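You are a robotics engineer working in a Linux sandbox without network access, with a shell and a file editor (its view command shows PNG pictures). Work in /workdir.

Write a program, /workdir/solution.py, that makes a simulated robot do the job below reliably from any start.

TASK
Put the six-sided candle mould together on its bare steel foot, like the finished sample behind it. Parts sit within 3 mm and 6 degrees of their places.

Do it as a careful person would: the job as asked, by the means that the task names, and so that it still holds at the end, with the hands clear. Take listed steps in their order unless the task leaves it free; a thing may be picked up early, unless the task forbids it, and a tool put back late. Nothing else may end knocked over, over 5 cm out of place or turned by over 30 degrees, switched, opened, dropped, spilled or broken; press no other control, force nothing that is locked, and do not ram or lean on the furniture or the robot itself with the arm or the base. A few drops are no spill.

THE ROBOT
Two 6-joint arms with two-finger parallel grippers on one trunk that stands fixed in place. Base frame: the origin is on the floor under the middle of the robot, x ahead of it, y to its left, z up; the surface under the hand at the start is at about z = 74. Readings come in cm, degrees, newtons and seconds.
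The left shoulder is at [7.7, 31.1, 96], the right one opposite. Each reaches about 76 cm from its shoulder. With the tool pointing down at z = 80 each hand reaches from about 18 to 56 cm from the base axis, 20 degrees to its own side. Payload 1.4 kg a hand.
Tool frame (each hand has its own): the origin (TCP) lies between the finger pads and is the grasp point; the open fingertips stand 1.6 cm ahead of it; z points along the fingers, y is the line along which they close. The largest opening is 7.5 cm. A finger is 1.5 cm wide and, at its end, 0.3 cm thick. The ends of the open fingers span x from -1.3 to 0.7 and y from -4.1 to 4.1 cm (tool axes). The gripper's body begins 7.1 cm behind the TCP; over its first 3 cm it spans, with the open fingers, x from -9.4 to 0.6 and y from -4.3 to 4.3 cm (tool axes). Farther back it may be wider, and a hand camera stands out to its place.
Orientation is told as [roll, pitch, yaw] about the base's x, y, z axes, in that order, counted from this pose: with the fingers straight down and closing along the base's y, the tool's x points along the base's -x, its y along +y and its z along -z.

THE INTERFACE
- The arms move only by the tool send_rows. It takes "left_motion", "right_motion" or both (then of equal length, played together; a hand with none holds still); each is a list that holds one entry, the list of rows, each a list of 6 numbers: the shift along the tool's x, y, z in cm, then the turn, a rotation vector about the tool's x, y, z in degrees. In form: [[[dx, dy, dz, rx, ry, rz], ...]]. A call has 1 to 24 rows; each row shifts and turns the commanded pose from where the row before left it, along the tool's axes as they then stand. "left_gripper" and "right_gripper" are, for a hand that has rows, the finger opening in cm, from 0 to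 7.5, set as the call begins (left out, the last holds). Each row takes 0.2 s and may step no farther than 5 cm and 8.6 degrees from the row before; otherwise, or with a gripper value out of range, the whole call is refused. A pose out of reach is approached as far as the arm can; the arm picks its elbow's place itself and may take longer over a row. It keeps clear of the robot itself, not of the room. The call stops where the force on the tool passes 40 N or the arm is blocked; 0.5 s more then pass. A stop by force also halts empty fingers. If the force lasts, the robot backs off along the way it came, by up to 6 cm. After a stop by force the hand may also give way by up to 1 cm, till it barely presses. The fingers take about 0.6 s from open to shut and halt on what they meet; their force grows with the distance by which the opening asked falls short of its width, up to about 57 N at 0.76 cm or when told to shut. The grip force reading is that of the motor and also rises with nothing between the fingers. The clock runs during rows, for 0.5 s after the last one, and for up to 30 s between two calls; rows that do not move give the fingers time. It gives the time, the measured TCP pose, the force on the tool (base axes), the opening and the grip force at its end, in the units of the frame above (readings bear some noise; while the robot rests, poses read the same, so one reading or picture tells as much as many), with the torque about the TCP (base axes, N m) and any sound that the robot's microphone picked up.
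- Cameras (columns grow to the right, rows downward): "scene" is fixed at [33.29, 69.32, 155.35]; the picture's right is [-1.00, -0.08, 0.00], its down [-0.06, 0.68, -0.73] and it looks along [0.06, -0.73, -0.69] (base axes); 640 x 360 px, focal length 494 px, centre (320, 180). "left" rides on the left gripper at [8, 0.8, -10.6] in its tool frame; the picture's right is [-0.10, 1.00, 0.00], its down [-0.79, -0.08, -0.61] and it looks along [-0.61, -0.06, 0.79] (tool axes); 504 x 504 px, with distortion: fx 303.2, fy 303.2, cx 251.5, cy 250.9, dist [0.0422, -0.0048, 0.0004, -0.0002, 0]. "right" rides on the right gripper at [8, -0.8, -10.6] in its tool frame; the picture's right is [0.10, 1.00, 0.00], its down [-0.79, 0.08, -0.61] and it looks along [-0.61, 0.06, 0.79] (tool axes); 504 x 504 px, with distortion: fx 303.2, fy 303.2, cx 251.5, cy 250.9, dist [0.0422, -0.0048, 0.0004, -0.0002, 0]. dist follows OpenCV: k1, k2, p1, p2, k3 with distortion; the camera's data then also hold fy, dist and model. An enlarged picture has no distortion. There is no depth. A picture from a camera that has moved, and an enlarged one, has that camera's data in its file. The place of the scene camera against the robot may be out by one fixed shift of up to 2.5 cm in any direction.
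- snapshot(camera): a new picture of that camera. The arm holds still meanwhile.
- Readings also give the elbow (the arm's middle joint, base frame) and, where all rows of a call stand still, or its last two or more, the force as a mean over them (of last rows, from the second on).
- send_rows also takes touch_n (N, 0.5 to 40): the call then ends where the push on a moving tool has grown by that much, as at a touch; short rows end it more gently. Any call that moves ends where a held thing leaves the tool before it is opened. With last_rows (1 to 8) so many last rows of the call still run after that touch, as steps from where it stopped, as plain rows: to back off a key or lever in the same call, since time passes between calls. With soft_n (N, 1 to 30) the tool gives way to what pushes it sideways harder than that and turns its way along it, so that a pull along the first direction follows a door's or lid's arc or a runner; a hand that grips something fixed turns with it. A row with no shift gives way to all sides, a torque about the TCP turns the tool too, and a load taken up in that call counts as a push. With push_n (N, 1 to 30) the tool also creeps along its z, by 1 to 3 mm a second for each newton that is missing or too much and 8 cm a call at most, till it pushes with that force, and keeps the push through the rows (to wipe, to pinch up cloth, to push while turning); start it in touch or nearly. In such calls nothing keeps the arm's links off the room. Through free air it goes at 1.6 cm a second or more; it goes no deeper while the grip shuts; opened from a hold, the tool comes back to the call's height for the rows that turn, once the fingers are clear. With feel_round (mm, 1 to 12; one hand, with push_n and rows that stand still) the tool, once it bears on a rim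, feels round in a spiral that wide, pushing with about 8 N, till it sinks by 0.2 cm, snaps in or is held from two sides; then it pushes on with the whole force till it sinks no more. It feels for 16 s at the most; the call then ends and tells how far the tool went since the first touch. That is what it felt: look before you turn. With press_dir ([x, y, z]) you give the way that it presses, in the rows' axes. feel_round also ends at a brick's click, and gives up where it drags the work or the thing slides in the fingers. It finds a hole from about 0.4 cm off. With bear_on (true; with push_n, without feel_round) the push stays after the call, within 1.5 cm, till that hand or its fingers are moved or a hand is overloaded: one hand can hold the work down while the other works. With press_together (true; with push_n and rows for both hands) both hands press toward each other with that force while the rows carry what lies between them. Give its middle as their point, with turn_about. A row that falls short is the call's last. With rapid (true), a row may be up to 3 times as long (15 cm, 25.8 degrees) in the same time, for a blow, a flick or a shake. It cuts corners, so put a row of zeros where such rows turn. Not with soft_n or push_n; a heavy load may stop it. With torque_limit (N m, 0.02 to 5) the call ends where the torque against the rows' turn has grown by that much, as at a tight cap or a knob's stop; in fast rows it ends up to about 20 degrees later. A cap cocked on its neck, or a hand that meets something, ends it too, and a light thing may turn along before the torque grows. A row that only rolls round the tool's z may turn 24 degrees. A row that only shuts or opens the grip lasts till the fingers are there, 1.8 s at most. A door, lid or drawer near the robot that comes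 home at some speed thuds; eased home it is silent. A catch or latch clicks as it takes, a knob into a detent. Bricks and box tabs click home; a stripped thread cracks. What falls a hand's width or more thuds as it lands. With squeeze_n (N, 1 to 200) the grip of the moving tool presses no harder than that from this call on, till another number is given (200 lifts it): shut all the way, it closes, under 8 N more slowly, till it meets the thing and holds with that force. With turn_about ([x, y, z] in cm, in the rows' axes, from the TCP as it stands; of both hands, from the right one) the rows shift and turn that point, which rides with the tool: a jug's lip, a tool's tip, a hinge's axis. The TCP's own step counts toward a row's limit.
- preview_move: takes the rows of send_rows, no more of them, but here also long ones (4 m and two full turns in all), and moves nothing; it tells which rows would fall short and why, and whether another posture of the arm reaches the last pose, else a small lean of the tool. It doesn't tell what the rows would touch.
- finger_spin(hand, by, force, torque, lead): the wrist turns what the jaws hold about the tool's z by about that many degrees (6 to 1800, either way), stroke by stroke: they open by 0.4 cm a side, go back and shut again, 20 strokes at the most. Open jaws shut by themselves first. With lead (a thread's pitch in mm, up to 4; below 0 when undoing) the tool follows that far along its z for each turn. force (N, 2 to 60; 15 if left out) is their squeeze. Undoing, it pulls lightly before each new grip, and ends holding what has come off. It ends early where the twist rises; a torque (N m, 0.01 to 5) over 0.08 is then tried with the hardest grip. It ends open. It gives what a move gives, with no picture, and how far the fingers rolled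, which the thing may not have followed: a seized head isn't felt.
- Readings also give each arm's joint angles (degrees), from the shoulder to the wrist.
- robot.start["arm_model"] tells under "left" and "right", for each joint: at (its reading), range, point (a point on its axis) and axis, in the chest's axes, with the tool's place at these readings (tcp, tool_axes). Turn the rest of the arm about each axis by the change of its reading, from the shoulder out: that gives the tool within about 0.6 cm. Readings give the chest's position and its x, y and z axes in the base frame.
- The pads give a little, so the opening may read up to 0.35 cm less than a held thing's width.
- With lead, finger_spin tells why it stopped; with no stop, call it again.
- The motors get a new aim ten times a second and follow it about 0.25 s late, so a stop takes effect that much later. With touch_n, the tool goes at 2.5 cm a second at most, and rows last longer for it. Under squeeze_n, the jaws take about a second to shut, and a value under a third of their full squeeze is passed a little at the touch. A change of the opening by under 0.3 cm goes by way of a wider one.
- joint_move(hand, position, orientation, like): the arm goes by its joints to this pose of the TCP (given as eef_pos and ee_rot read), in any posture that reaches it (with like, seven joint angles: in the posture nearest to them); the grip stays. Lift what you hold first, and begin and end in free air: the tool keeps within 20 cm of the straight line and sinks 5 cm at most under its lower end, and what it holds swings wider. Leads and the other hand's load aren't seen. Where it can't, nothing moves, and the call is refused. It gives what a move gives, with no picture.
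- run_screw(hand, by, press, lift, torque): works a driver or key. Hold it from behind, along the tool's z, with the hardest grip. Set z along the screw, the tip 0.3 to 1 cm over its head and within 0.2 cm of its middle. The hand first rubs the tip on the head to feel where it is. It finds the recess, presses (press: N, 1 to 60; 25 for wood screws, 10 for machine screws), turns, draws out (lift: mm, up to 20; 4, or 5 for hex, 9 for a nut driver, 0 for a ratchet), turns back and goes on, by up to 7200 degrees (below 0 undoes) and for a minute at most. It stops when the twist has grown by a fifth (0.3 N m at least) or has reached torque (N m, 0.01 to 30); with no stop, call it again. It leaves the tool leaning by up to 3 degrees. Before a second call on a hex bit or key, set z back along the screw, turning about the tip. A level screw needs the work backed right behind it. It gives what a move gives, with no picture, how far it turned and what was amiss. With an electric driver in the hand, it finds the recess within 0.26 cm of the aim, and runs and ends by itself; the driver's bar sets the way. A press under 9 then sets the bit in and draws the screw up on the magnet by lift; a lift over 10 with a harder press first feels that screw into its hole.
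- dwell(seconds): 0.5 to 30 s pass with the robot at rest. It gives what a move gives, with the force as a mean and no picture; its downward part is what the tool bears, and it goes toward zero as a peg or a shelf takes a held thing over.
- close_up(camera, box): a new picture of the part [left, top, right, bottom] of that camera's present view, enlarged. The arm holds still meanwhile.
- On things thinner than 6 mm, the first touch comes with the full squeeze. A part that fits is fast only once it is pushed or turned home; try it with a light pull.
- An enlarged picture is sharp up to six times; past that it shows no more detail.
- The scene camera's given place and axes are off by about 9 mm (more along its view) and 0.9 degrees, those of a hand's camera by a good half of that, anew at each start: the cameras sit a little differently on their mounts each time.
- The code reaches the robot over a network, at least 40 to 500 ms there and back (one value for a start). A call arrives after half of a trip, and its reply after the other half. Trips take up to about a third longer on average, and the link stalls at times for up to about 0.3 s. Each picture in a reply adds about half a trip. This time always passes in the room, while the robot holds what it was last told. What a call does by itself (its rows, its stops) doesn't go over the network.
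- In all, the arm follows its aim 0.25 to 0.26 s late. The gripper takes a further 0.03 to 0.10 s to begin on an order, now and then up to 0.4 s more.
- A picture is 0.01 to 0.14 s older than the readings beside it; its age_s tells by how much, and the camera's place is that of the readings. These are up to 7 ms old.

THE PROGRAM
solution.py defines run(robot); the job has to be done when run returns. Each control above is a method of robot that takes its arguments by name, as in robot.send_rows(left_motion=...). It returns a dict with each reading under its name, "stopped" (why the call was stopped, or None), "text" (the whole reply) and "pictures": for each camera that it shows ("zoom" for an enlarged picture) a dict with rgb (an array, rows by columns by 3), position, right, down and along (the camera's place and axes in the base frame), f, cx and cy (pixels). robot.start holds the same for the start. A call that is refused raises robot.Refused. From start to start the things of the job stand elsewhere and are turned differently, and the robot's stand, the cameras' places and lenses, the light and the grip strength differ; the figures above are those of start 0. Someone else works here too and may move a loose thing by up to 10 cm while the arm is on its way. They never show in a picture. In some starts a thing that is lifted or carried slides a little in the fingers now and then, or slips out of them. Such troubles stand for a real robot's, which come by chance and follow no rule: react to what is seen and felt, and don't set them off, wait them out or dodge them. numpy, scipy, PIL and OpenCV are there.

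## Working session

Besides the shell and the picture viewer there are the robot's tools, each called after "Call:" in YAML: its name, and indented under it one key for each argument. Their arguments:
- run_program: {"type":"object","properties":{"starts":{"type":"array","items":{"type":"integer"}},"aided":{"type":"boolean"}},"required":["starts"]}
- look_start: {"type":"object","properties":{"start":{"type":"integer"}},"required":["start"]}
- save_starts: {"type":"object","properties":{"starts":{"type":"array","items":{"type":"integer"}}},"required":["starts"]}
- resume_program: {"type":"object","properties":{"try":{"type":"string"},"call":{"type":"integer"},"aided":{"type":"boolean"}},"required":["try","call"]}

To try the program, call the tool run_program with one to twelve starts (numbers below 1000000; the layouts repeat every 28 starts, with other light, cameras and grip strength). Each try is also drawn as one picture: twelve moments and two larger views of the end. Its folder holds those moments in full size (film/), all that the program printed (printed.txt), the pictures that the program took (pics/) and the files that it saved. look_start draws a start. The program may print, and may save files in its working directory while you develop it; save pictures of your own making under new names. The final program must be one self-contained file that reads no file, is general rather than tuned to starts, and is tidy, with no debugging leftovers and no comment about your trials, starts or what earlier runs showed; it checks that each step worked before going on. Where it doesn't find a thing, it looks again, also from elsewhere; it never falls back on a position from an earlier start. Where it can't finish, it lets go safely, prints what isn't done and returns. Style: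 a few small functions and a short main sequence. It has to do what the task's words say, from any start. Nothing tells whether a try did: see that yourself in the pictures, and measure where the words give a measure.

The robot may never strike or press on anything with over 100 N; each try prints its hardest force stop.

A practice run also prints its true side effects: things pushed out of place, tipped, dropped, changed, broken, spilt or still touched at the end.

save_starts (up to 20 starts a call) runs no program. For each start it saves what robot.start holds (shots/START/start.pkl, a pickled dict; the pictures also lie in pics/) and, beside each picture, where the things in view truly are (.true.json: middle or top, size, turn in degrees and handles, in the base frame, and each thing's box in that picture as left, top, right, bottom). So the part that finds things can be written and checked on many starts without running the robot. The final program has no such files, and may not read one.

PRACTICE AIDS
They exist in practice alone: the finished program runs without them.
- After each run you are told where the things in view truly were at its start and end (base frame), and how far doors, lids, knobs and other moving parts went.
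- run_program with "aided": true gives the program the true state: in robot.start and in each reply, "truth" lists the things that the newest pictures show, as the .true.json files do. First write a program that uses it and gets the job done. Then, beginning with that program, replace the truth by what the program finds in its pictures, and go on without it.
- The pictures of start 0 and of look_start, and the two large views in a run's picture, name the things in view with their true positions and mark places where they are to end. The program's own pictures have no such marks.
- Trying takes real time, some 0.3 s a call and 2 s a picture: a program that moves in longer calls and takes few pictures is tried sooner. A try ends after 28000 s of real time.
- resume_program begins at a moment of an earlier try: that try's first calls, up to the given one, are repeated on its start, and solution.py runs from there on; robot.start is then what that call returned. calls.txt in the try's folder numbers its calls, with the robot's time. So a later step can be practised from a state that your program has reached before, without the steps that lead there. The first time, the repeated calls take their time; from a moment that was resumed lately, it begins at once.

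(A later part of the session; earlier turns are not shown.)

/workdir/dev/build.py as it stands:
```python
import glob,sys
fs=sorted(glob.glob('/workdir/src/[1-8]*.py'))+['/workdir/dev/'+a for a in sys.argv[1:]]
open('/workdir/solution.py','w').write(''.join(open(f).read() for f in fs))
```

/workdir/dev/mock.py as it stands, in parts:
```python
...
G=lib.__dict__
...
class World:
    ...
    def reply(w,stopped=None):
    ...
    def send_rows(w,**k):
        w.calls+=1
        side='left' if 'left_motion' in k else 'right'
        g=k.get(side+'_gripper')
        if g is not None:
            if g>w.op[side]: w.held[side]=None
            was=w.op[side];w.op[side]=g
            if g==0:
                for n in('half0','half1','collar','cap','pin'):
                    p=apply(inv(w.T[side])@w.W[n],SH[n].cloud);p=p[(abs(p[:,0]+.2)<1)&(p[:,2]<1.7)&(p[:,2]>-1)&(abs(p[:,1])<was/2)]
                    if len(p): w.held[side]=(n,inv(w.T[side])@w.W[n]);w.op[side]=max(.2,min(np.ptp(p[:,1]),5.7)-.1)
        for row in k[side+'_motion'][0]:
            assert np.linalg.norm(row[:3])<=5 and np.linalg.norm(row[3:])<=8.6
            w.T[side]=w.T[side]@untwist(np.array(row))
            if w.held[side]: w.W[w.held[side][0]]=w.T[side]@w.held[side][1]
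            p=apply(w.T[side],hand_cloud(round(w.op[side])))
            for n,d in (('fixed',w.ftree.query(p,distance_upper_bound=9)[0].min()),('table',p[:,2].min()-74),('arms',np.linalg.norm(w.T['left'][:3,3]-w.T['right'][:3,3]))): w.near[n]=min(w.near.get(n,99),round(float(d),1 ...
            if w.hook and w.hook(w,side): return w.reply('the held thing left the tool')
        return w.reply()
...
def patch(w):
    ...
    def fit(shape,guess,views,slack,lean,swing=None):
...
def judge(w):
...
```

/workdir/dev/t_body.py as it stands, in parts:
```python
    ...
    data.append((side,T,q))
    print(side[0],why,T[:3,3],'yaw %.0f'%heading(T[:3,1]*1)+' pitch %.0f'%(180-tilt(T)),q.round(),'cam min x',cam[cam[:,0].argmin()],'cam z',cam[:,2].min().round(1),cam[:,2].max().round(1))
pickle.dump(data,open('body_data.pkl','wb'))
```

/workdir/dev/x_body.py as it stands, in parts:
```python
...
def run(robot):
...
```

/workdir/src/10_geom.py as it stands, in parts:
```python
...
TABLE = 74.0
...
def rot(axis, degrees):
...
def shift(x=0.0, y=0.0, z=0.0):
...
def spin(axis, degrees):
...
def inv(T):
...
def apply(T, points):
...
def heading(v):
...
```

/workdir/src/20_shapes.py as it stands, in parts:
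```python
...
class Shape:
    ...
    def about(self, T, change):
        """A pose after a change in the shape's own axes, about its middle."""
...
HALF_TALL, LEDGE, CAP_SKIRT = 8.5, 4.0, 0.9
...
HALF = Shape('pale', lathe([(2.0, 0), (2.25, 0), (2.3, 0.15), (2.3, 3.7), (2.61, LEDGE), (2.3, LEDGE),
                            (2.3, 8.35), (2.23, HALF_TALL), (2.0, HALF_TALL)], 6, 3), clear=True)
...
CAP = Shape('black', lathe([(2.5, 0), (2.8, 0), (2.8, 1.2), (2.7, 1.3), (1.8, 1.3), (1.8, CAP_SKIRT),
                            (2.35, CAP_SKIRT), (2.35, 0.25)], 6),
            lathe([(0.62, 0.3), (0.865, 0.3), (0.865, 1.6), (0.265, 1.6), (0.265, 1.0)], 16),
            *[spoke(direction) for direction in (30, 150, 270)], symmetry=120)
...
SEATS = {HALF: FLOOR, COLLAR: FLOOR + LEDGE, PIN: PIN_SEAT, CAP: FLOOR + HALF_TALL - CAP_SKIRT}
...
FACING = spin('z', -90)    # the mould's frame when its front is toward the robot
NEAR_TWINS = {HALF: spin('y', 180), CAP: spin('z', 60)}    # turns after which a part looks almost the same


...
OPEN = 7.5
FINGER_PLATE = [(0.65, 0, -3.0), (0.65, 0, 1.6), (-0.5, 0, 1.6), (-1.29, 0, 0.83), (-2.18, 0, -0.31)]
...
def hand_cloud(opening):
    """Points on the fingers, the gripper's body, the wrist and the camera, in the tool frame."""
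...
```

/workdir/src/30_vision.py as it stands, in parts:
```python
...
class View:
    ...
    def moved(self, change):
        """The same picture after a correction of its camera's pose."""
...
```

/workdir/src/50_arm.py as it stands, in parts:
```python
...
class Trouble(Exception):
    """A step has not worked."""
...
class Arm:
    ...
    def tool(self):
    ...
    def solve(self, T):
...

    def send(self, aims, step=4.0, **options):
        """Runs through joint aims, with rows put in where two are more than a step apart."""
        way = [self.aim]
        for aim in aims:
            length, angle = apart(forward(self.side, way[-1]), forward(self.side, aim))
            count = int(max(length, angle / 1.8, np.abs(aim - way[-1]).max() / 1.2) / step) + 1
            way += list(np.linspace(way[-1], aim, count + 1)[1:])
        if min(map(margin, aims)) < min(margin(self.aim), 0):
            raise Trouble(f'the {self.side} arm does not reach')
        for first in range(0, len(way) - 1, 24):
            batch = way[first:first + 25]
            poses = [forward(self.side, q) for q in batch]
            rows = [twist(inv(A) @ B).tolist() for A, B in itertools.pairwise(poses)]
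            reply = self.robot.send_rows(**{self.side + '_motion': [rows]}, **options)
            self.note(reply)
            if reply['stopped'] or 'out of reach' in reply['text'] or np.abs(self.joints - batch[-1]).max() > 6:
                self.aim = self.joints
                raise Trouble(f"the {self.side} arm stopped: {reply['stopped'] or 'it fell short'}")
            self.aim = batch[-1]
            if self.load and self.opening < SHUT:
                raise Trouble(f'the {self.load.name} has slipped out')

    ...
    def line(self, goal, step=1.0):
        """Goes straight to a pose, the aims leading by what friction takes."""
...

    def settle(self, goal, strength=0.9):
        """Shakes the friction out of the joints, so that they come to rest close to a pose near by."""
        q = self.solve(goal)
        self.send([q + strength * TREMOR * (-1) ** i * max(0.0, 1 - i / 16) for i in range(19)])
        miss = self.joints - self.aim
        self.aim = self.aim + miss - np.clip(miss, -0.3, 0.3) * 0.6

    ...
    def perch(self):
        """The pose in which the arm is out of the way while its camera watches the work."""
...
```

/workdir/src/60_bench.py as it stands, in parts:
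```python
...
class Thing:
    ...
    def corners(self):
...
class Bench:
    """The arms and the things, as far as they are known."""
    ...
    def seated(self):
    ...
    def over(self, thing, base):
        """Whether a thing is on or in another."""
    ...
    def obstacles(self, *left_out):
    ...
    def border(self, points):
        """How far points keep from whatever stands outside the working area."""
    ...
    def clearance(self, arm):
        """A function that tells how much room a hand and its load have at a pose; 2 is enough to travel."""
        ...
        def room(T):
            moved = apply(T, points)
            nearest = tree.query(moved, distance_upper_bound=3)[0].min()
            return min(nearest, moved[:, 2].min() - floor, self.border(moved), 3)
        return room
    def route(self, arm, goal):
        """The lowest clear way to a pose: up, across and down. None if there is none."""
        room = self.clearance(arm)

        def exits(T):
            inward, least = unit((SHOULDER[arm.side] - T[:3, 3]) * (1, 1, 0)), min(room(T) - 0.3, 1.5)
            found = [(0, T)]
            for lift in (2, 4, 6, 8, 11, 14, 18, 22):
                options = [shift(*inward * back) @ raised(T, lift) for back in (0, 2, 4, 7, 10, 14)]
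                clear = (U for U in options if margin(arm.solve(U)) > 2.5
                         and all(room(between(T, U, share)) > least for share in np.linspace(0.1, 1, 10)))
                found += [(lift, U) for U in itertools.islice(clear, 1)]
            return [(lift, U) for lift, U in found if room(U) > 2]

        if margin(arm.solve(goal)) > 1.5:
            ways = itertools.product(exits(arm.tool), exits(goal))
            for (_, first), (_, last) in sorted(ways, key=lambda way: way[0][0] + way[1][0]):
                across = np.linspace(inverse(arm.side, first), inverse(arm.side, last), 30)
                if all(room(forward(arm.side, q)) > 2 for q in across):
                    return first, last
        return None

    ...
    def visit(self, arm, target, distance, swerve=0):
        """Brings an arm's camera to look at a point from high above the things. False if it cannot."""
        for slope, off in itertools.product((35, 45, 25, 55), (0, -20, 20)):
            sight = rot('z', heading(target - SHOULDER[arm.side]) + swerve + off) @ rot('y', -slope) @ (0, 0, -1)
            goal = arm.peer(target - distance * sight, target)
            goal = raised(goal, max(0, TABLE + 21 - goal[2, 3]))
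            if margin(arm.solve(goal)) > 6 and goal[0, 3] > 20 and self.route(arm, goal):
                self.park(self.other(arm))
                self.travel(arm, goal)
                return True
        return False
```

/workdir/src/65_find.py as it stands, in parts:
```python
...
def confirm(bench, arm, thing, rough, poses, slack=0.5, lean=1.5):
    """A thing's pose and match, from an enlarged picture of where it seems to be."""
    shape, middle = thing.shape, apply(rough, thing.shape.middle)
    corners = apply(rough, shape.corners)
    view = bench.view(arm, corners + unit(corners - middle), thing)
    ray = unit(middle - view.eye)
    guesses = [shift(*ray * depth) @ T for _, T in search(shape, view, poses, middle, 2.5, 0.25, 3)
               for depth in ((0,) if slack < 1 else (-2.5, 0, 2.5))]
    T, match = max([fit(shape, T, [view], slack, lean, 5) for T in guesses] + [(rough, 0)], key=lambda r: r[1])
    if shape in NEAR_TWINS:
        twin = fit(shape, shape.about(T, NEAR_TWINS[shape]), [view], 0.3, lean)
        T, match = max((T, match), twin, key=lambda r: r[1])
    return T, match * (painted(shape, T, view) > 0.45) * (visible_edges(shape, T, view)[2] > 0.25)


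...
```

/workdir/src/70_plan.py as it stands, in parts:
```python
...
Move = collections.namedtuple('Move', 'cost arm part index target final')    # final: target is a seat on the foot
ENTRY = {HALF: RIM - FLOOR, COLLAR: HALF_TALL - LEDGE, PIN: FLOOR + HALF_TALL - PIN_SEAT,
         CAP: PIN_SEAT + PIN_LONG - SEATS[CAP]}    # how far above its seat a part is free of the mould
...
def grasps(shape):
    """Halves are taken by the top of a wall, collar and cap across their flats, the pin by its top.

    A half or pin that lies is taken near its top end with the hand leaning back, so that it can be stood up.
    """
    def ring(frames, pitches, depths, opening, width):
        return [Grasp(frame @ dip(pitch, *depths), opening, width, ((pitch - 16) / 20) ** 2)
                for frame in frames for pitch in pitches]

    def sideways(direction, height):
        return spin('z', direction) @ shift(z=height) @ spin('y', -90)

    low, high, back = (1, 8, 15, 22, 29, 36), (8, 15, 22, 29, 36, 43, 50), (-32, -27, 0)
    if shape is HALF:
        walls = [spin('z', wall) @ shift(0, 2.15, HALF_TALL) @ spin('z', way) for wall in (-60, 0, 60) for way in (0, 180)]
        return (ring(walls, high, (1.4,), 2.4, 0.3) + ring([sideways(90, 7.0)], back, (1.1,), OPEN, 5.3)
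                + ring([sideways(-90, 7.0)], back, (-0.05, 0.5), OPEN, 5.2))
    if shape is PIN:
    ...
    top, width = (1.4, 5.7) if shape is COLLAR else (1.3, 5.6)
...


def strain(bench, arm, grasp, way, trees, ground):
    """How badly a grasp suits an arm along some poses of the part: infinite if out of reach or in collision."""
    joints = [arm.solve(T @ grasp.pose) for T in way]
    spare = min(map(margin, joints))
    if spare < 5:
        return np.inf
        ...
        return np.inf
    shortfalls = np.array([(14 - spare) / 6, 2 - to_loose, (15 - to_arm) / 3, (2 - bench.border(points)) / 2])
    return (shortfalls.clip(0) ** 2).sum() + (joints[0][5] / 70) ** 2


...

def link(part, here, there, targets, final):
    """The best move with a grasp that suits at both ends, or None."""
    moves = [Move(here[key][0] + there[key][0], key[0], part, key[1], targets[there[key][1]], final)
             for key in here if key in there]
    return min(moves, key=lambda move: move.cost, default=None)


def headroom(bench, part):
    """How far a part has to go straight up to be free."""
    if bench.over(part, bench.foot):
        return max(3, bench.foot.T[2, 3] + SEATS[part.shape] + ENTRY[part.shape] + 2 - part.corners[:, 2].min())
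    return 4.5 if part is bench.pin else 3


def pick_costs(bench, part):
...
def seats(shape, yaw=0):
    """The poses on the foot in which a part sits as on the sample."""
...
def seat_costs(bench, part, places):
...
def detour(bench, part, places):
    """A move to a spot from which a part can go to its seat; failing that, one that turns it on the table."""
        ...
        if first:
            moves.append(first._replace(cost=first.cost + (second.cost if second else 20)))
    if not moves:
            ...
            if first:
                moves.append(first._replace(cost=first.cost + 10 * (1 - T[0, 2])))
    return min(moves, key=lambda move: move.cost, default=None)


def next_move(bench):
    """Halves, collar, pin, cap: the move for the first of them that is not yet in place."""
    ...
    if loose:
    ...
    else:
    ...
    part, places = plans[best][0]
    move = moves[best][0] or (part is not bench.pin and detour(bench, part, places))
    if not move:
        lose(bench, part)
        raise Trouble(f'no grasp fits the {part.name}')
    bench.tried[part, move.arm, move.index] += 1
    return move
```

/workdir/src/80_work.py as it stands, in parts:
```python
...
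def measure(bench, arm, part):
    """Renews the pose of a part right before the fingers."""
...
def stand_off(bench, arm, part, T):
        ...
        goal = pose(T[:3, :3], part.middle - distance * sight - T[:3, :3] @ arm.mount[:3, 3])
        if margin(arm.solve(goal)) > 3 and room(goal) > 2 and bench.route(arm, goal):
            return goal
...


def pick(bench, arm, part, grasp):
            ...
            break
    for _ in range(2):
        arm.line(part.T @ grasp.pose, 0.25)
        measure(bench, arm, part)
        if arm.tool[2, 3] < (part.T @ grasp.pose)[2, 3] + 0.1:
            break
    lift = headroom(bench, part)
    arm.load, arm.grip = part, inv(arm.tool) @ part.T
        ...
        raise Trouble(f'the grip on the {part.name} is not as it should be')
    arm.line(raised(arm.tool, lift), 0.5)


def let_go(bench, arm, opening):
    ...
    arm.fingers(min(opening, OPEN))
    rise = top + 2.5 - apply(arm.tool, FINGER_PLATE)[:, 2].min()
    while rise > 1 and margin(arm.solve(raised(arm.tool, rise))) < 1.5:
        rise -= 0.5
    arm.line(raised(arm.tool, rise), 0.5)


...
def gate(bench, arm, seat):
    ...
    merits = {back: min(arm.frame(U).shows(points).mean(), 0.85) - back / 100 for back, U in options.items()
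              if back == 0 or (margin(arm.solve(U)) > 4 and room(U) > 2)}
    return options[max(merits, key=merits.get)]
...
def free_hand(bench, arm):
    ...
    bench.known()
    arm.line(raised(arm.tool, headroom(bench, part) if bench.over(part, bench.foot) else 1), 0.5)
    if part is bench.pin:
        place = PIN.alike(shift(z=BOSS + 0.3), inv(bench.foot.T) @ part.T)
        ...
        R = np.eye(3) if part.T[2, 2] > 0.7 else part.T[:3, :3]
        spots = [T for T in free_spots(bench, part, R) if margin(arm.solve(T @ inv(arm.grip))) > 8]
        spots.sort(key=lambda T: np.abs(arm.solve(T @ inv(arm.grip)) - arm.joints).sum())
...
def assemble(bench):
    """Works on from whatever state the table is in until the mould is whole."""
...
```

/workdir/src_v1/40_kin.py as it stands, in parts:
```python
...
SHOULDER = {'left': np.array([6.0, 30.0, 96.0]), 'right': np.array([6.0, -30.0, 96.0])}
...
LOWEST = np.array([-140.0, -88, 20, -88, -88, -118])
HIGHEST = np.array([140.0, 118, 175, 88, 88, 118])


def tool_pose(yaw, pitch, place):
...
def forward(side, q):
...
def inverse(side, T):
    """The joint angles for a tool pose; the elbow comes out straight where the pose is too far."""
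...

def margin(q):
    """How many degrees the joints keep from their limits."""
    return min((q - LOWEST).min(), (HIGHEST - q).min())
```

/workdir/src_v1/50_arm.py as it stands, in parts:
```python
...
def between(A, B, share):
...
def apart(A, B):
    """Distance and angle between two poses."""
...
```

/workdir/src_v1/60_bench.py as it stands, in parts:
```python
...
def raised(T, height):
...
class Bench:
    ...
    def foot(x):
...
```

```bash
cd /workdir; python - <<'E'
def sub(f,a,b):
    s=open(f).read();assert a in s,(f,a);open(f,'w').write(s.replace(a,b))
sub('src/40_kin.py','''def margin(q):
    """How many degrees the joints keep from their limits."""
    return min((q - LOWEST).min(), (HIGHEST - q).min())
''','''def margin(side, q):
    """The room that a posture has, in degrees: to the joints' limits, the full stretch and the robot's own body."""
    hand = apply(forward(side, q), hand_cloud(OPEN))
    to_deck = np.maximum(hand[:, 0] - DECK_FRONT, hand[:, 2] - DECK_TOP).min()
    to_shoulder = np.hypot(*(hand - SHOULDER[side]).T[:2]).min() - SHOULDER_RADIUS
    return min((q - LOWEST).min(), (HIGHEST - q).min(), (q[2] - 14) ** 2 / 130, 6 * min(to_deck, to_shoulder))
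''')
sub('src/40_kin.py','''HIGHEST = np.array([140.0, 118, 175, 88, 88, 118])
''','''HIGHEST = np.array([140.0, 118, 175, 88, 88, 118])
DECK_FRONT, DECK_TOP, SHOULDER_RADIUS = 17.0, 84.6, 7.0    # the plate on which the arms stand
''')
sub('src/50_arm.py','''    def send(self, aims, step=4.0, **options):
        """Runs through joint aims, with rows put in where two are more than a step apart."""
        way = [self.aim]
        for aim in aims:
''','''    def spare(self, T):
        return margin(self.side, self.solve(T))

    def send(self, aims, step=4.0, **options):
        """Runs through joint aims, with rows put in where two are more than a step apart."""
        way, within = [self.aim], np.clip(aims, LOWEST, HIGHEST)
        if np.abs(within - aims).max() > 7:
            raise Trouble(f'the {self.side} arm does not reach')
        for aim in within:
''')
sub('src/50_arm.py','''        if min(map(margin, aims)) < min(margin(self.aim), 0):
            raise Trouble(f'the {self.side} arm does not reach')
''','')
sub('src/50_arm.py','''            batch = way[first:first + 25]
            poses = [forward(self.side, q) for q in batch]
''','''            batch = way[first:first + 25]
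            poses = [forward(self.side, q) for q in batch]
''')
sub('src/50_arm.py','''            if reply['stopped'] or 'out of reach' in reply['text'] or np.abs(self.joints - batch[-1]).max() > 6:
''','''            distance, angle = apart(forward(self.side, self.joints), poses[-1])
            if reply['stopped'] or 'out of reach' in reply['text'] or distance > 3.5 or angle > 8:
''')
sub('src/50_arm.py','''    def settle(self''','''    def rise(self, height):
        """Goes straight up, or as far up as it reaches."""
        while height > 0 and self.spare(raised(self.tool, height)) < 1:
            height -= 0.5
        if height > 0:
            self.line(raised(self.tool, height), 0.5)

    def settle(self''')
sub('src/60_bench.py','''return min(nearest, moved[:, 2].min() - floor, self.border(moved), 3)''','''return min(nearest, moved[:, 2].min() - floor, self.border(moved), arm.spare(T), 3)''')
sub('src/60_bench.py','''                clear = (U for U in options if margin(arm.solve(U)) > 2.5
                         and all(room(between(T, U, share)) > least for share in np.linspace(0.1, 1, 10)))
''','''                clear = (U for U in options if arm.spare(U) > 2.5
                         and all(room(between(T, U, share)) > least for share in np.linspace(0.1, 1, 10)))
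''')
sub('src/60_bench.py','margin(arm.solve(goal)) > 1.5','arm.spare(goal) > 1.5')
sub('src/60_bench.py','margin(arm.solve(goal)) > 6','arm.spare(goal) > 6')
sub('src/60_bench.py','''across = np.linspace(inverse(arm.side, first), inverse(arm.side, last), 30)
                if all(room(forward(arm.side, q)) > 2 for q in across):''','''across = np.linspace(inverse(arm.side, first), inverse(arm.side, last), 30)
                if all(room(forward(arm.side, q)) > 2 for q in across):''')
sub('src/70_plan.py','''    joints = [arm.solve(T @ grasp.pose) for T in way]
    spare = min(map(margin, joints))
''','''    spare = min(arm.spare(T @ grasp.pose) for T in way)
''')
sub('src/70_plan.py','(joints[0][5] / 70) ** 2','(arm.solve(way[0] @ grasp.pose)[5] / 70) ** 2')
sub('src/70_plan.py','low, high, back = (1, 8, 15, 22, 29, 36), (8,','low, high, back = (-6, 1, 8, 15, 22, 29, 36), (1, 8,')
sub('src/80_work.py','margin(arm.solve(goal)) > 3','arm.spare(goal) > 3')
sub('src/80_work.py','''    rise = top + 2.5 - apply(arm.tool, FINGER_PLATE)[:, 2].min()
    while rise > 1 and margin(arm.solve(raised(arm.tool, rise))) < 1.5:
        rise -= 0.5
    arm.line(raised(arm.tool, rise), 0.5)
''','''    arm.rise(top + 2.5 - apply(arm.tool, FINGER_PLATE)[:, 2].min())
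''')
sub('src/80_work.py','(margin(arm.solve(U)) > 4 and','(arm.spare(U) > 4 and')
sub('src/80_work.py','margin(arm.solve(T @ inv(arm.grip))) > 8','arm.spare(T @ inv(arm.grip)) > 8')
sub('src/80_work.py','''    arm.line(raised(arm.tool, lift), 0.5)
''','''    arm.rise(lift)
''')
sub('src/80_work.py','''    arm.line(raised(arm.tool, headroom(bench, part) if bench.over(part, bench.foot) else 1), 0.5)
''','''    arm.rise(headroom(bench, part))
''')
sub('src/70_plan.py','''        return max(3, bench.foot.T[2, 3] + SEATS[part.shape] + ENTRY[part.shape] + 2 - part.corners[:, 2].min())
    return 4.5 if part is bench.pin else 3
''','''        free = bench.foot.T[2, 3] + SEATS[part.shape] + ENTRY[part.shape] + 2
    else:
        free = TABLE + (5 if part is bench.pin else 3)
    return max(free - part.corners[:, 2].min(), 0)
''')
sub('src/80_work.py','''    for _ in range(2):
        arm.line(part.T @ grasp.pose, 0.25)
        measure(bench, arm, part)
        if arm.tool[2, 3] < (part.T @ grasp.pose)[2, 3] + 0.1:
            break
''','''    for allowed in (0.1, 0.45):
        arm.line(part.T @ grasp.pose, 0.25)
        measure(bench, arm, part)
        if arm.tool[2, 3] < (part.T @ grasp.pose)[2, 3] + allowed:
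            break
    else:
        arm.rise(hover)
        raise Trouble(f'the fingers do not get down to the {part.name}')
''')
sub('src/20_shapes.py',"""NEAR_TWINS = {HALF: spin('y', 180), CAP: spin('z', 60)}    # turns after which a part looks almost the same
""","""NEAR_TWINS = {HALF: [spin('z', 60), spin('z', -60), shift(z=HALF_TALL) @ spin('y', 180)],
              CAP: [spin('z', 60)]}    # turns after which a part looks almost the same
""")
sub('src/65_find.py','''    if shape in NEAR_TWINS:
        twin = fit(shape, shape.about(T, NEAR_TWINS[shape]), [view], 0.3, lean)
        T, match = max((T, match), twin, key=lambda r: r[1])
''','''    for twin in NEAR_TWINS.get(shape, ()):
        T, match = max((T, match), fit(shape, T @ twin, [view], 0.3, lean), key=lambda r: r[1])
''')
sub('dev/mock.py',"('table',p[:,2].min()-74),","('table',p[:,2].min()-74),('spare',margin(side,inverse(side,w.T[side]))),")
E
cd dev; python - <<'E'
from lib import *
data=pickle.load(open('body_data.pkl','rb'))
print(np.sort([margin(s,q) for s,T,q in data])[-12:],len(hand_cloud(OPEN)))
t=time.time()
for s,T,q in data: margin(s,q)
print((time.time()-t)/len(data))
E
(python mock.py $(seq 0 13) > m1.out &  python mock.py $(seq 14 27) > m2.out; wait); cat m1.out m2.out | grep -v together
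```

```text
[-1.39 -0.53 -0.15 -0.15  0.6   2.56 21.32 21.74 21.94 22.01 22.01 38.27] 1379
9.074862699330964e-05
0 bad ['pin'] calls 205 {'fixed': 0.2, 'table': 0.0, 'spare': 7.5, 'arms': 27.9} vis 0.2 26s
1 bad ['pin'] calls 201 {'fixed': 3.6, 'table': 0.0, 'spare': 3.5, 'arms': 28.2} vis 0.32 24s
2 bad ['pin'] calls 205 {'fixed': 8.0, 'table': 0.0, 'spare': 8.0, 'arms': 30.3} vis 0.32 26s
3 bad ['pin'] calls 211 {'fixed': 5.5, 'table': 0.0, 'spare': 3.6, 'arms': 28.4} vis 0.32 28s
4 bad ['pin'] calls 203 {'fixed': 8.5, 'table': 0.0, 'spare': 4.8, 'arms': 28.1} vis 0.32 26s
the right arm has no clear way
the right arm has no clear way
the right arm has no clear way
the right arm has no clear way
the right arm has no clear way
the right arm has no clear way
the right arm has no clear way
the right arm has no clear way
the right arm has no clear way
the right arm has no clear way
the right arm has no clear way
Not fitted: first half, second half, collar, wick pin, cap
5 bad ['half0', 'half1', 'collar', 'cap', 'pin'] calls 50 {'fixed': 99, 'table': 19.1, 'spare': 12.4, 'arms': 25.6} vis 0.3 8s
6 bad ['pin'] calls 205 {'fixed': 5.4, 'table': 0.0, 'spare': 5.5, 'arms': 29.2} vis 0.26 26s
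7 bad ['pin'] calls 207 {'fixed': 3.9, 'table': 0.0, 'spare': 9.3, 'arms': 26.5} vis 0.32 21s
8 bad ['pin'] calls 211 {'fixed': 6.6, 'table': 0.0, 'spare': 4.7, 'arms': 28.1} vis 0.26 25s
the right arm has no clear way
the right arm has no clear way
the right arm has no clear way
the right arm has no clear way
the right arm has no clear way
the right arm has no clear way
the right arm has no clear way
the right arm has no clear way
the right arm has no clear way
the right arm has no clear way
the right arm has no clear way
Not fitted: first half, second half, collar, wick pin, cap
14 bad ['pin'] calls 202 {'fixed': 3.6, 'table': 0.0, 'spare': 6.2, 'arms': 26.0} vis 0.21 25s
the right arm has no clear way
the right arm has no clear way
the right arm has no clear way
the right arm has no clear way
the right arm has no clear way
the right arm has no clear way
the right arm has no clear way
the right arm has no clear way
the right arm has no clear way
the right arm has no clear way
the right arm has no clear way
Not fitted: first half, second half, collar, wick pin, cap
15 bad ['half0', 'half1', 'collar', 'cap', 'pin'] calls 51 {'fixed': 99, 'table': 19.1, 'spare': 10.4, 'arms': 25.6} vis 0.5 8s
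16 bad ['pin'] calls 204 {'fixed': 7.1, 'table': 0.0, 'spare': 3.5, 'arms': 26.4} vis 0.32 24s
17 bad ['pin'] calls 209 {'fixed': 99, 'table': 0.0, 'spare': 4.9, 'arms': 26.3} vis 0.19 26s
18 bad ['pin'] calls 207 {'fixed': 3.3, 'table': 0.0, 'spare': 4.4, 'arms': 30.3} vis 0.26 25s
19 bad ['pin'] calls 206 {'fixed': 99, 'table': 0.0, 'spare': 7.8, 'arms': 24.9} vis 0.32 25s
20 bad ['pin'] calls 203 {'fixed': 99, 'table': 0.0, 'spare': 7.3, 'arms': 31.8} vis 0.26 26s
21 bad ['pin'] calls 205 {'fixed': 4.9, 'table': 0.0, 'spare': 6.5, 'arms': 23.8} vis 0.32 22s
22 bad ['pin'] calls 206 {'fixed': 99, 'table': 0.0, 'spare': 8.5, 'arms': 28.1} vis 0.26 22s
23 bad ['pin'] calls 204 {'fixed': 3.8, 'table': 0.0, 'spare': 10.0, 'arms': 24.9} vis 0.26 16s
24 bad ['pin'] calls 207 {'fixed': 99, 'table': 0.0, 'spare': 2.2, 'arms': 25.8} vis 0.3 14s
25 bad ['pin'] calls 206 {'fixed': 99, 'table': 0.0, 'spare': 5.7, 'arms': 30.4} vis 0.26 12s
26 bad ['pin'] calls 209 {'fixed': 99, 'table': 0.0, 'spare': 2.9, 'arms': 29.1} vis 0.24 12s
27 bad ['pin'] calls 205 {'fixed': 8.6, 'table': 0.0, 'spare': 2.9, 'arms': 24.2} vis 0.27 13sTraceback (most recent call last):
  File "/workdir/dev/mock.py", line 85, in <module>
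    print(s,'bad',judge(w),'calls',w.calls,w.near,'vis',w.vis,'%.0fs'%(time.time()-t),flush=True)
                                                        ^^^^^
AttributeError: 'World' object has no attribute 'vis'
```

```bash
cd /workdir/dev; sed -i "s/'vis',w.vis,/'vis',getattr(w,'vis',0),/" mock.py; cat > t21.py <<'E'
from mock import *
import traceback
for s in (5,9,15):
    w=World(s);patch(w)
    b=Bench(w)
    try: assemble(b)
    except Exception as e: print([f.name for f in traceback.extract_tb(e.__traceback__)])
    a=b.arms[1];room=b.clearance(a)
    print(a.tool[:3,3],a.joints,room(a.tool),a.spare(a.tool),a.perch()[:3,3],room(a.perch()),a.spare(a.perch()))
    print([round(a.spare(forward(a.side,q)),1) for q in np.linspace(a.joints,a.solve(a.perch()),12)])
    print([round(room(forward(a.side,q)),1) for q in np.linspace(a.joints,a.solve(a.perch()),12)])
E
python t21.py
```

```text
['<module>', 'assemble', 'survey', '<genexpr>', 'visit', 'park', 'travel']
[ 25.83 -18.31 102.6 ] [ 32.36 -14.58 106.14  72.87  11.02  34.46] 3 15.131803382267748 [ 26.64 -27.6  104.34] 3 12.516494363018992
[np.float64(15.1), np.float64(13.8), np.float64(4.3), np.float64(0.4), np.float64(-1.6), np.float64(-5.9), np.float64(-4.7), np.float64(1.7), np.float64(10.2), np.float64(13.0), np.float64(12.8), np.float64(12.5)]
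[3, 3, 3, np.float64(0.4), np.float64(-1.6), np.float64(-5.9), np.float64(-4.7), np.float64(1.7), 3, 3, 3, 3]
['<module>', 'assemble', 'calibrate', 'park', 'travel']
[ 29.77 -14.87 102.29] [28.06 11.04 82.65 86.07 -0.44 27.66] 1.9281087376091648 1.9281087376091648 [ 26.65 -27.58 104.33] 3 12.59079413559813
[np.float64(1.9), np.float64(2.9), np.float64(3.9), np.float64(4.8), np.float64(5.8), np.float64(6.8), np.float64(7.7), np.float64(8.7), np.float64(9.7), np.float64(10.7), np.float64(11.6), np.float64(12.6)]
[np.float64(1.9), np.float64(2.9), 3, 3, 3, 3, 3, 3, 3, 3, 3, 3]
['<module>', 'assemble', 'survey', '<genexpr>', 'visit', 'park', 'travel']
[ 25.8  -18.31 102.57] [ 32.4  -14.66 106.25  72.85  11.03  34.49] 3 15.15322852659105 [ 26.64 -27.62 104.3 ] 3 12.521437738362664
[np.float64(15.2), np.float64(13.7), np.float64(4.2), np.float64(0.3), np.float64(-1.8), np.float64(-6.0), np.float64(-4.8), np.float64(1.7), np.float64(10.1), np.float64(13.0), np.float64(12.8), np.float64(12.5)]
[3, 3, 3, np.float64(0.3), np.float64(-1.8), np.float64(-6.0), np.float64(-4.8), np.float64(1.7), 3, 3, 3, 3]
```

```bash
cd /workdir/dev; cat > t_body2.py <<'E'
from lib import *
data=pickle.load(open('body_data.pkl','rb'))
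pts=hand_cloud(OPEN)
for side,T,q in data:
    p=apply(T,pts);x,y,z=p.T
    d1=np.maximum(x-17,z-84.6).min()
    if d1<0 or abs(T[1,3])<9: continue
    R=rot('z',q[0]);a=SHOULDER[side]+R@[2,0,0];u=R@rot('y',q[1])@[0,0,1]
    s=((p-a)@u).clip(0,26.4);d=np.linalg.norm(p-a-s[:,None]*u,axis=1)
    d0=np.linalg.norm(p-SHOULDER[side]+(0,0,2),axis=1)
    print('%.1f upper %.1f s %.0f  sphere %.1f'%(d1,d.min(),s[d.argmin()],d0.min()),T[:3,3],q.round(),pts[d.argmin()].round())
E
python t_body2.py
```

```text
3.6 upper 3.8 s 0  sphere 6.3 [14. 10. 90.] [-70. -30. 147.  33.  -5.  -9.] [ 10.   3. -14.]
3.7 upper 4.7 s 0  sphere 5.3 [15. 10. 90.] [-70. -45. 159.  21.  -7.  -7.] [ 10.   1. -14.]
8.7 upper 3.8 s 0  sphere 6.5 [16. 10. 95.] [-66. -45. 148.  32.  -4.  -4.] [ 10.   1. -14.]
0.1 upper 9.0 s 0  sphere 8.8 [18. 20. 76.] [-31.  10. 154.  16.   0. -31.] [ 10.   3. -14.]
3.7 upper 4.5 s 0  sphere 6.6 [12. 20. 90.] [-44. -28. 144.  64.   0. -44.] [ 1.  6. -6.]
0.9 upper 7.3 s 6  sphere 8.2 [20. 20. 80.] [-36. -10. 158.  20.  -9. -35.] [  1.   6. -24.]
3.6 upper 4.0 s 0  sphere 6.3 [13. 20. 90.] [-55. -37. 147.  62. -12. -54.] [ 1.  6. -7.]
3.6 upper 3.7 s 0  sphere 5.7 [14. 20. 90.] [-71. -43. 150.  62. -28. -68.] [ 1.  6. -7.]
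8.6 upper 4.3 s 1  sphere 6.9 [12. 20. 95.] [-81. -42. 138.  79. -30. -80.] [ 1.  6. -5.]
3.7 upper 2.8 s 0  sphere 5.2 [15. 20. 90.] [-88. -41. 153.  66. -45. -87.] [  1.   6. -10.]
8.7 upper 3.9 s 2  sphere 6.3 [13. 20. 95.] [ -99.  -37.  141.   86.  -44. -103.] [ 1.  6. -6.]
3.7 upper 2.6 s 3  sphere 6.7 [16. 20. 90.] [-41. -17. 137.  60.   0. -11.] [ 10.   3. -10.]
1.8 upper 3.6 s 0  sphere 5.7 [22. 20. 85.] [-32. -16. 148.  33.  -1.  -2.] [ 10.   0. -14.]
3.6 upper 3.7 s 0  sphere 6.2 [21. 20. 90.] [-34. -23. 141.  48.  -1.  -4.] [ 10.   1. -10.]
2.1 upper 4.8 s 0  sphere 4.7 [23. 20. 85.] [-31. -30. 159.  21.  -0.  -1.] [ 10.   0. -14.]
5.4 upper 3.9 s 0  sphere 6.4 [25. 20. 90.] [-27. -30. 147.  33.   1.   2.] [ 10.  -1. -14.]
8.6 upper 4.0 s 0  sphere 6.7 [22. 20. 95.] [-33. -39. 139.  49.  -1.  -2.] [ 10.   0. -10.]
5.0 upper 4.5 s 0  sphere 4.9 [25. 20. 90.] [-26. -47. 160.  22.   3.   3.] [  9.  -1. -14.]
8.7 upper 3.8 s 0  sphere 6.5 [26. 20. 95.] [-24. -45. 148.  32.   4.   4.] [ 10.  -1. -14.]
3.6 upper 4.1 s 0  sphere 5.9 [12. 20. 90.] [-16. -13. 144.  67.  18. -43.] [ 1.  6. -6.]
3.7 upper 4.7 s 0  sphere 6.7 [14. 20. 90.] [-33. -28. 144.  64.   0. -63.] [ 1.  6. -6.]
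3.6 upper 4.5 s 0  sphere 6.6 [14. 20. 90.] [-52. -33. 145.  66. -15. -81.] [-0.  6. -6.]
3.6 upper 4.6 s 0  sphere 6.6 [14. 20. 90.] [ -72.  -29.  145.   71.  -29. -103.] [-1.  6. -6.]
8.6 upper 3.0 s 12  sphere 5.7 [13. 35. 95.] [ 16. -10. 130.  84.  -6.  14.] [ 10.  -3. -10.]
1.0 upper 6.7 s 0  sphere 5.7 [19. 35. 76.] [ 16.   9. 156.  15.   0.  16.] [ 10.  -3. -14.]
0.2 upper 1.8 s 0  sphere 3.1 [18. 35. 85.] [ 17. -15. 148.  47.   0.  17.] [ 10.  -3. -11.]
3.7 upper 2.3 s 4  sphere 6.1 [16. 35. 90.] [ 19. -25. 142.  63.   0.  19.] [ 10.  -3. -10.]
8.7 upper 3.8 s 9  sphere 6.3 [13. 35. 95.] [ 24. -34. 135.  79.   0.  24.] [ 10.  -3. -10.]
2.0 upper 5.8 s 0  sphere 5.0 [22. 35. 80.] [ 17. -12. 159.  18.   4.  17.] [  9.  -3. -14.]
2.7 upper 1.9 s 0  sphere 3.1 [21. 35. 85.] [ 18. -24. 153.  37.   5.  18.] [ 10.  -3. -14.]
3.6 upper 1.9 s 0  sphere 3.6 [19. 35. 90.] [ 21. -34. 146.  54.   5.  20.] [  9.  -3. -10.]
8.6 upper 4.2 s 0  sphere 6.3 [13. 35. 95.] [ 36. -48. 139.  77.   9.  35.] [ 1. -4. -3.]
2.8 upper 3.5 s 0  sphere 3.3 [22. 35. 85.] [ 24. -39. 162.  29.  12.  21.] [  6.  -3. -14.]
5.9 upper 1.9 s 0  sphere 4.2 [24. 35. 90.] [ 20. -37. 150.  39.  10.  18.] [ 10.  -3. -14.]
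8.6 upper 4.1 s 0  sphere 5.8 [13. 35. 95.] [ 63. -57. 141.  81.  27.  60.] [ 1. -4. -4.]
5.0 upper 3.2 s 0  sphere 3.6 [25. 35. 90.] [ 26. -51. 160.  29.  18.  19.] [  8.  -3. -14.]
8.7 upper 2.1 s 0  sphere 4.6 [25. 35. 95.] [ 26. -51. 148.  41.  18.  19.] [ 10.  -3. -12.]
```

```bash
cd /workdir; python - <<'E'
def sub(f,a,b):
    s=open(f).read();assert a in s,(f,a);open(f,'w').write(s.replace(a,b))
sub('src/40_kin.py','''    to_shoulder = np.hypot(*(hand - SHOULDER[side]).T[:2]).min() - SHOULDER_RADIUS
    return min((q - LOWEST).min(), (HIGHEST - q).min(), (q[2] - 14) ** 2 / 130, 6 * min(to_deck, to_shoulder))
''','''    x, y, z = ((hand - SHOULDER[side]) @ rot('z', q[0]) @ rot('y', q[1])).T
    to_arm = np.sqrt(x ** 2 + y ** 2 + (z - z.clip(-1, 12)) ** 2).min() - ARM_RADIUS
    return min((q - LOWEST).min(), (HIGHEST - q).min(), (q[2] - 14) ** 2 / 130, 6 * min(to_deck, to_arm))
''')
sub('src/40_kin.py','''DECK_FRONT, DECK_TOP, SHOULDER_RADIUS = 17.0, 84.6, 7.0    # the plate on which the arms stand
''','''DECK_FRONT, DECK_TOP = 17.0, 84.6    # the plate on which the arms stand
ARM_RADIUS = 6.3
''')
sub('src/60_bench.py','self.border(moved), arm.spare(T), 3)','self.border(moved), arm.spare(T) + 2, 3)')
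E
cd dev; python - <<'E'
from lib import *
data=pickle.load(open('body_data.pkl','rb'))
print(np.sort([margin(s,q) for s,T,q in data])[-16:],len(hand_cloud(OPEN)))
E
python t21.py; cat > t0.py <<'E'
from mock import *
w=World(0);patch(w)
import traceback
def hook(w,side):
    p=apply(w.T[side],hand_cloud(round(w.op[side])));d,i=w.ftree.query(p)
    if d.min()<2: print(side,w.T[side][:3,3],d.min(),w.fixed[i[d.argmin()]],[f.name for f in traceback.extract_stack()][3:-3])
w.hook=hook
run(w);print(w.W['foot'][:3,3])
E
python t0.py | awk 'NR%6==1' | head
```

```text
[-1.39 -1.39 -0.81 -0.53 -0.15 -0.15 -0.15  0.6   1.95  5.42 21.32 21.74 21.94 22.01 22.01 38.27] 1379
[39.61 -6.23 91.46] [35.28 27.62 84.3  53.15  1.37  5.1 ] 3 34.851331124873816 [ 26.64 -27.6  104.34] 3 12.516494363018992
[np.float64(34.9), np.float64(32.8), np.float64(30.8), np.float64(28.8), np.float64(26.7), np.float64(24.7), np.float64(22.7), np.float64(20.6), np.float64(18.6), np.float64(16.6), np.float64(14.5), np.float64(12.5)]
[3, 3, 3, 3, 3, 3, 3, 3, 3, 3, 3, 3]
[ 26.65 -27.58 104.33] [-17.56 -26.78 115.36  75.41 -43.64 -67.42] 3 12.590794135648267 [ 26.65 -27.58 104.33] 3 12.590794135648892
[np.float64(12.6), np.float64(12.6), np.float64(12.6), np.float64(12.6), np.float64(12.6), np.float64(12.6), np.float64(12.6), np.float64(12.6), np.float64(12.6), np.float64(12.6), np.float64(12.6), np.float64(12.6)]
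[3, 3, 3, 3, 3, 3, 3, 3, 3, 3, 3, 3]
[39.61 -6.23 91.46] [35.28 27.62 84.3  53.15  1.37  5.1 ] 3 34.85133112486677 [ 26.64 -27.62 104.3 ] 3 12.521437738362664
[np.float64(34.9), np.float64(32.8), np.float64(30.8), np.float64(28.8), np.float64(26.7), np.float64(24.7), np.float64(22.7), np.float64(20.6), np.float64(18.6), np.float64(16.6), np.float64(14.6), np.float64(12.5)]
[3, 3, 3, 3, 3, 3, 3, 3, 3, 3, 3, 3]
right [ 57.88 -21.37  90.53] 1.960039328072406 [ 50.87 -34.32  92.3 ] ['assemble', 'carry_out', 'pick', 'travel', 'line']
right [ 57.88 -21.37  85.03] 0.2914744522745848 [ 50.31 -34.44  90.94] ['assemble', 'carry_out', 'pick', 'travel', 'line']
right [ 57.88 -21.37  81.36] 0.26154368310350634 [ 49.74 -34.55  88.23] ['assemble', 'carry_out', 'pick', 'travel', 'line']
right [ 57.88 -21.37  86.86] 0.4351338397967915 [ 50.31 -34.44  92.3 ] ['assemble', 'carry_out', 'pick', 'travel', 'line']
right [ 57.88 -21.37  89.45] 1.1704707030364596 [ 50.87 -34.32  92.3 ] ['assemble', 'carry_out', 'pick', 'travel', 'line']
right [ 57.88 -21.37  83.85] 0.26450090184927055 [ 50.31 -34.44  89.59] ['assemble', 'carry_out', 'pick', 'travel', 'line']
right [ 57.88 -21.37  80.11] 0.31086562133446993 [ 49.74 -34.55  86.88] ['assemble', 'carry_out', 'pick', 'line']
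right [ 58.11 -21.87  78.75] 0.2681373749843479 [ 50.87 -34.32  82.81] ['assemble', 'carry_out', 'pick', 'settle']
right [ 58.02 -21.67  78.5 ] 0.2739971851189341 [ 50.87 -34.32  82.81] ['assemble', 'carry_out', 'pick', 'settle']
right [ 57.93 -21.47  78.24] 0.27716770848465133 [ 50.31 -34.44  84.17] ['assemble', 'carry_out', 'pick', 'settle']
```

```bash
cd /workdir/dev; cat > t0.py <<'E'
from mock import *
nm=G['next_move']
def next_move(b):
    m=nm(b);g=grasps(m.part.shape)[m.index];T=m.part.T@g.pose
    bd=b.border(apply(T,hand_cloud(g.opening)))
    if m.cost>2.5 or bd<1.5 or not m.final: print('  ',m.part.name,m.arm.side,'cost %.1f'%m.cost,m.final,'border %.1f'%bd,'at',m.part.T[:2,3]-b.foot.T[:2,3],'foot',b.foot.T[:2,3],m.arm.solve(T).round())
    return m
G['next_move']=next_move
for s in map(int,sys.argv[1:]):
    w=World(s);patch(w);run(w);print(s,judge(w),w.near)
E
(python t0.py $(seq 0 13) > m1.out &  python t0.py $(seq 14 27) > m2.out; wait); cat m1.out m2.out | grep -v together
```

```text
   cap right cost 4.7 True border -1.8 at [  8.2 -25. ] foot [50.  4.] [  6.  56.  74.  28. -19. -39.]
0 ['pin'] {'fixed': 0.2, 'table': 0.0, 'spare': 7.5, 'arms': 27.9}
1 ['pin'] {'fixed': 3.6, 'table': 0.0, 'spare': 3.5, 'arms': 28.2}
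2 ['pin'] {'fixed': 8.0, 'table': 0.0, 'spare': 8.0, 'arms': 30.3}
3 ['pin'] {'fixed': 5.5, 'table': 0.0, 'spare': 3.6, 'arms': 28.4}
4 ['pin'] {'fixed': 8.5, 'table': 0.0, 'spare': 4.8, 'arms': 28.1}
5 ['pin'] {'fixed': 99, 'table': 0.0, 'spare': 4.5, 'arms': 23.6}
   second half right cost 4.4 True border 15.5 at [-12.33  -3.91] foot [55. -6.] [ 18.  27. 112.  25. -41. -67.]
6 ['pin'] {'fixed': 5.4, 'table': 0.0, 'spare': 5.5, 'arms': 29.2}
   cap right cost 0.6 True border 1.5 at [ -2.7 -26.7] foot [45. -6.] [ -1.  31. 120.  14.  16.  46.]
7 ['pin'] {'fixed': 3.9, 'table': 0.0, 'spare': 9.3, 'arms': 26.5}
   second half right cost 3.1 True border 8.9 at [ 7.55 -9.3 ] foot [50.  4.] [ 18.  53.  68.  22. -26. -31.]
8 ['pin'] {'fixed': 6.6, 'table': 0.0, 'spare': 4.7, 'arms': 28.1}
   second half left cost 3.2 True border 7.2 at [-7.29 13.2 ] foot [45. -1.] [-22.  15. 127.  18.  31.  56.]
9 ['pin'] {'fixed': 99, 'table': 0.0, 'spare': 2.3, 'arms': 29.8}
   wick pin left cost 2.8 True border 19.3 at [  0.1 -12.7] foot [55.  4.] [-38.  56.  57.  24.   3.   3.]
   cap right cost 3.3 True border 5.8 at [ -8.6 -24.6] foot [55.  4.] [ 22.  42. 101.  30.  36.  79.]
10 ['pin'] {'fixed': 99, 'table': 0.0, 'spare': 5.7, 'arms': 31.3}
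11 ['pin'] {'fixed': 99, 'table': 0.0, 'spare': 11.9, 'arms': 29.6}
12 ['pin'] {'fixed': 99, 'table': 0.0, 'spare': 1.9, 'arms': 31.4}
13 ['pin'] {'fixed': 99, 'table': 0.0, 'spare': 5.4, 'arms': 26.0}
14 ['pin'] {'fixed': 3.6, 'table': 0.0, 'spare': 6.2, 'arms': 26.0}
15 ['pin'] {'fixed': 8.9, 'table': 0.0, 'spare': 10.4, 'arms': 25.6}
16 ['pin'] {'fixed': 7.1, 'table': 0.0, 'spare': 3.5, 'arms': 26.4}
17 ['pin'] {'fixed': 99, 'table': 0.0, 'spare': 4.9, 'arms': 26.3}
18 ['pin'] {'fixed': 3.3, 'table': 0.0, 'spare': 4.4, 'arms': 30.3}
19 ['pin'] {'fixed': 99, 'table': 0.0, 'spare': 7.8, 'arms': 24.9}
20 ['pin'] {'fixed': 99, 'table': 0.0, 'spare': 7.3, 'arms': 31.8}
21 ['pin'] {'fixed': 4.9, 'table': 0.0, 'spare': 6.5, 'arms': 23.8}
22 ['pin'] {'fixed': 99, 'table': 0.0, 'spare': 8.5, 'arms': 28.1}
   cap right cost 1.1 True border 1.4 at [  0.5 -19.9] foot [45.  9.] [ 21.  40. 106.  13. -20. -41.]
23 ['pin'] {'fixed': 3.8, 'table': 0.0, 'spare': 10.0, 'arms': 24.9}
   first half left cost 2.6 True border 2.4 at [-1.01 20.05] foot [40. -1.] [-18.  20. 116.  43.  15.  85.]
24 ['pin'] {'fixed': 99, 'table': 0.0, 'spare': 6.2, 'arms': 25.8}
25 ['pin'] {'fixed': 99, 'table': 0.0, 'spare': 5.7, 'arms': 30.4}
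   second half right cost 4.4 True border 20.8 at [-13.6   12.96] foot [55. -6.] [ 38.  45.  81.  38. -40. -66.]
26 ['pin'] {'fixed': 99, 'table': 0.0, 'spare': 2.9, 'arms': 29.1}
27 ['pin'] {'fixed': 8.6, 'table': 0.0, 'spare': 2.9, 'arms': 24.2}
```

```bash
cd /workdir/dev; cat > t0b.py <<'E'
from mock import *
nm=G['next_move']
def next_move(b):
    if len(b.seated())==4:
        p=b.cap;h=pick_costs(b,p);t=seat_costs(b,p,seats(CAP))
        for a in b.arms[1:]:
          for i,g in enumerate(grasps(CAP)):
            T=p.T@g.pose
            if a.spare(T)>0: print(a.side,i,'yaw %.0f'%(heading(T[:3,1])-90),a.solve(T).round(),'%.1f'%a.spare(T),'%.1f'%a.spare(raised(T,4)),h.get((a,i)),t.get((a,i)),b.obstacles(p).query(apply(T,hand_cloud(OPEN)))[0].min())
        print([(x.name,x.T[:3,3]) for x in b.things])
    return nm(b)
G['next_move']=next_move
w=World(0);patch(w);run(w)
E
python t0b.py
```

```text
right 2 yaw -71 [ 8. 78. 28. 72.  8. 79.] 1.5 -6.2 None None 8.034168531712078
right 3 yaw -71 [10. 75. 34. 68. 15. 81.] 3.2 1.2 None None 6.623419603364972
right 4 yaw -71 [13. 73. 38. 66. 22. 83.] 4.5 2.5 None None 5.212182042953306
right 5 yaw -71 [15. 73. 40. 65. 29. 85.] 5.2 3.3 None (np.float64(0.549709789371963), 1) 3.920594085287688
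right 6 yaw -71 [17. 73. 40. 65. 36. 88.] 5.3 3.7 None (np.float64(0.5102924789885696), 1) 2.992879913575808
right 10 yaw -11 [10. 67. 51. 48.  5. 20.] 10.7 8.7 (np.float64(0.876062658643058), 0) None 8.936673163724532
right 11 yaw -11 [11. 59. 67. 33.  8. 20.] 21.9 19.8 (np.float64(0.1297954984196777), 0) None 8.93976205437649
right 12 yaw -11 [12. 54. 80. 20. 11. 20.] 33.1 31.1 (np.float64(0.2940413490526925), 0) None 8.940099382802932
right 13 yaw -11 [13. 50. 90.  6. 14. 20.] 44.2 42.6 (np.float64(0.578192179218194), 0) None 8.930225195020592
right 17 yaw 49 [  9.  68.  48.  52.  -9. -39.] 9.2 7.1 (np.float64(2.7544262559357886), 0) None 8.249023284798627
right 18 yaw 49 [  8.  61.  63.  39. -14. -39.] 18.3 16.2 (np.float64(2.6752240733459973), 0) None 9.542204195909527
right 19 yaw 49 [  6.  56.  74.  28. -19. -39.] 27.3 25.4 (np.float64(4.100508415971485), 0) (np.float64(0.549709789371963), 0) 10.688623009544601
right 20 yaw 49 [  5.  53.  83.  17. -24. -38.] 36.2 34.5 (np.float64(5.592121666004951), 0) (np.float64(0.5102924789885696), 0) 11.08789370684411
right 21 yaw -251 [ 16.  74.  39.  67.   6. -93.] 4.6 3.0 None None 4.428802482209035
right 22 yaw -251 [ 14.  75.  36.  69.  -1. -95.] 3.7 1.9 None None 5.722415121536912
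right 23 yaw -251 [ 12.  77.  31.  73.  -8. -98.] 2.2 0.1 None None 7.085682269969276
[('foot', array([50.,  4., 74.])), ('sample', array([67.5,  6. , 74. ])), ('collar', array([50. ,  4. , 79.8])), ('pin block', array([60.6, -5.2, 74. ])), ('wick pin', array([50.  ,  4.  , 74.75])), ('cap', array([ 58.2, -21. ,  74. ])), ('first half', array([50. ,  4. , 75.8])), ('second half', array([50. ,  4. , 75.8]))]
The mould is together.
```

```bash
cd /workdir; python - <<'E'
def sub(f,a,b):
    s=open(f).read();assert a in s,(f,a);open(f,'w').write(s.replace(a,b))
sub('src/70_plan.py','(2 - bench.border(points)) / 2])','2 - bench.border(points)])')
sub('src/70_plan.py','''    move = moves[best][0] or (part is not bench.pin and detour(bench, part, places))
    if not move:
''','''    move = moves[best][0]
    if part is not bench.pin and (not move or move.cost > 7):
        move = cheapest([move, detour(bench, part, places)])
    if not move:
''')
sub('src/70_plan.py','''def link(part''','''def cheapest(moves):
    return min(filter(None, moves), key=lambda move: move.cost, default=None)


def link(part''')
sub('src/70_plan.py','''    moves = [Move(here[key][0] + there[key][0], key[0], part, key[1], targets[there[key][1]], final)
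             for key in here if key in there]
    return min(moves, key=lambda move: move.cost, default=None)
''','''    return cheapest(Move(here[key][0] + there[key][0], key[0], part, key[1], targets[there[key][1]], final)
                    for key in here if key in there)
''')
sub('src/70_plan.py','''first.cost + 10 * (1 - T[0, 2])))
    return min(moves, key=lambda move: move.cost, default=None)
''','''first.cost + 10 * (3 - T[0, 2])))
    return cheapest(moves)
''')
sub('src/70_plan.py','first.cost + (second.cost if second else 20)','first.cost + (second.cost + 3 if second else 20)')
E
cd dev; python t0.py 0 7 23; cd ..; python dev/build.py debug.py
```

```text
   cap right cost 3.4 False border 4.8 at [  8.2 -25. ] foot [50.  4.] [11. 59. 67. 33.  8. 20.]
The mould is together.
0 ['pin'] {'fixed': 7.0, 'table': -0.5, 'spare': 7.5, 'arms': 27.9}
The mould is together.
7 ['pin'] {'fixed': 5.4, 'table': 0.0, 'spare': 9.3, 'arms': 26.5}
The mould is together.
23 ['pin'] {'fixed': 99, 'table': 0.0, 'spare': 10.0, 'arms': 24.9}
```

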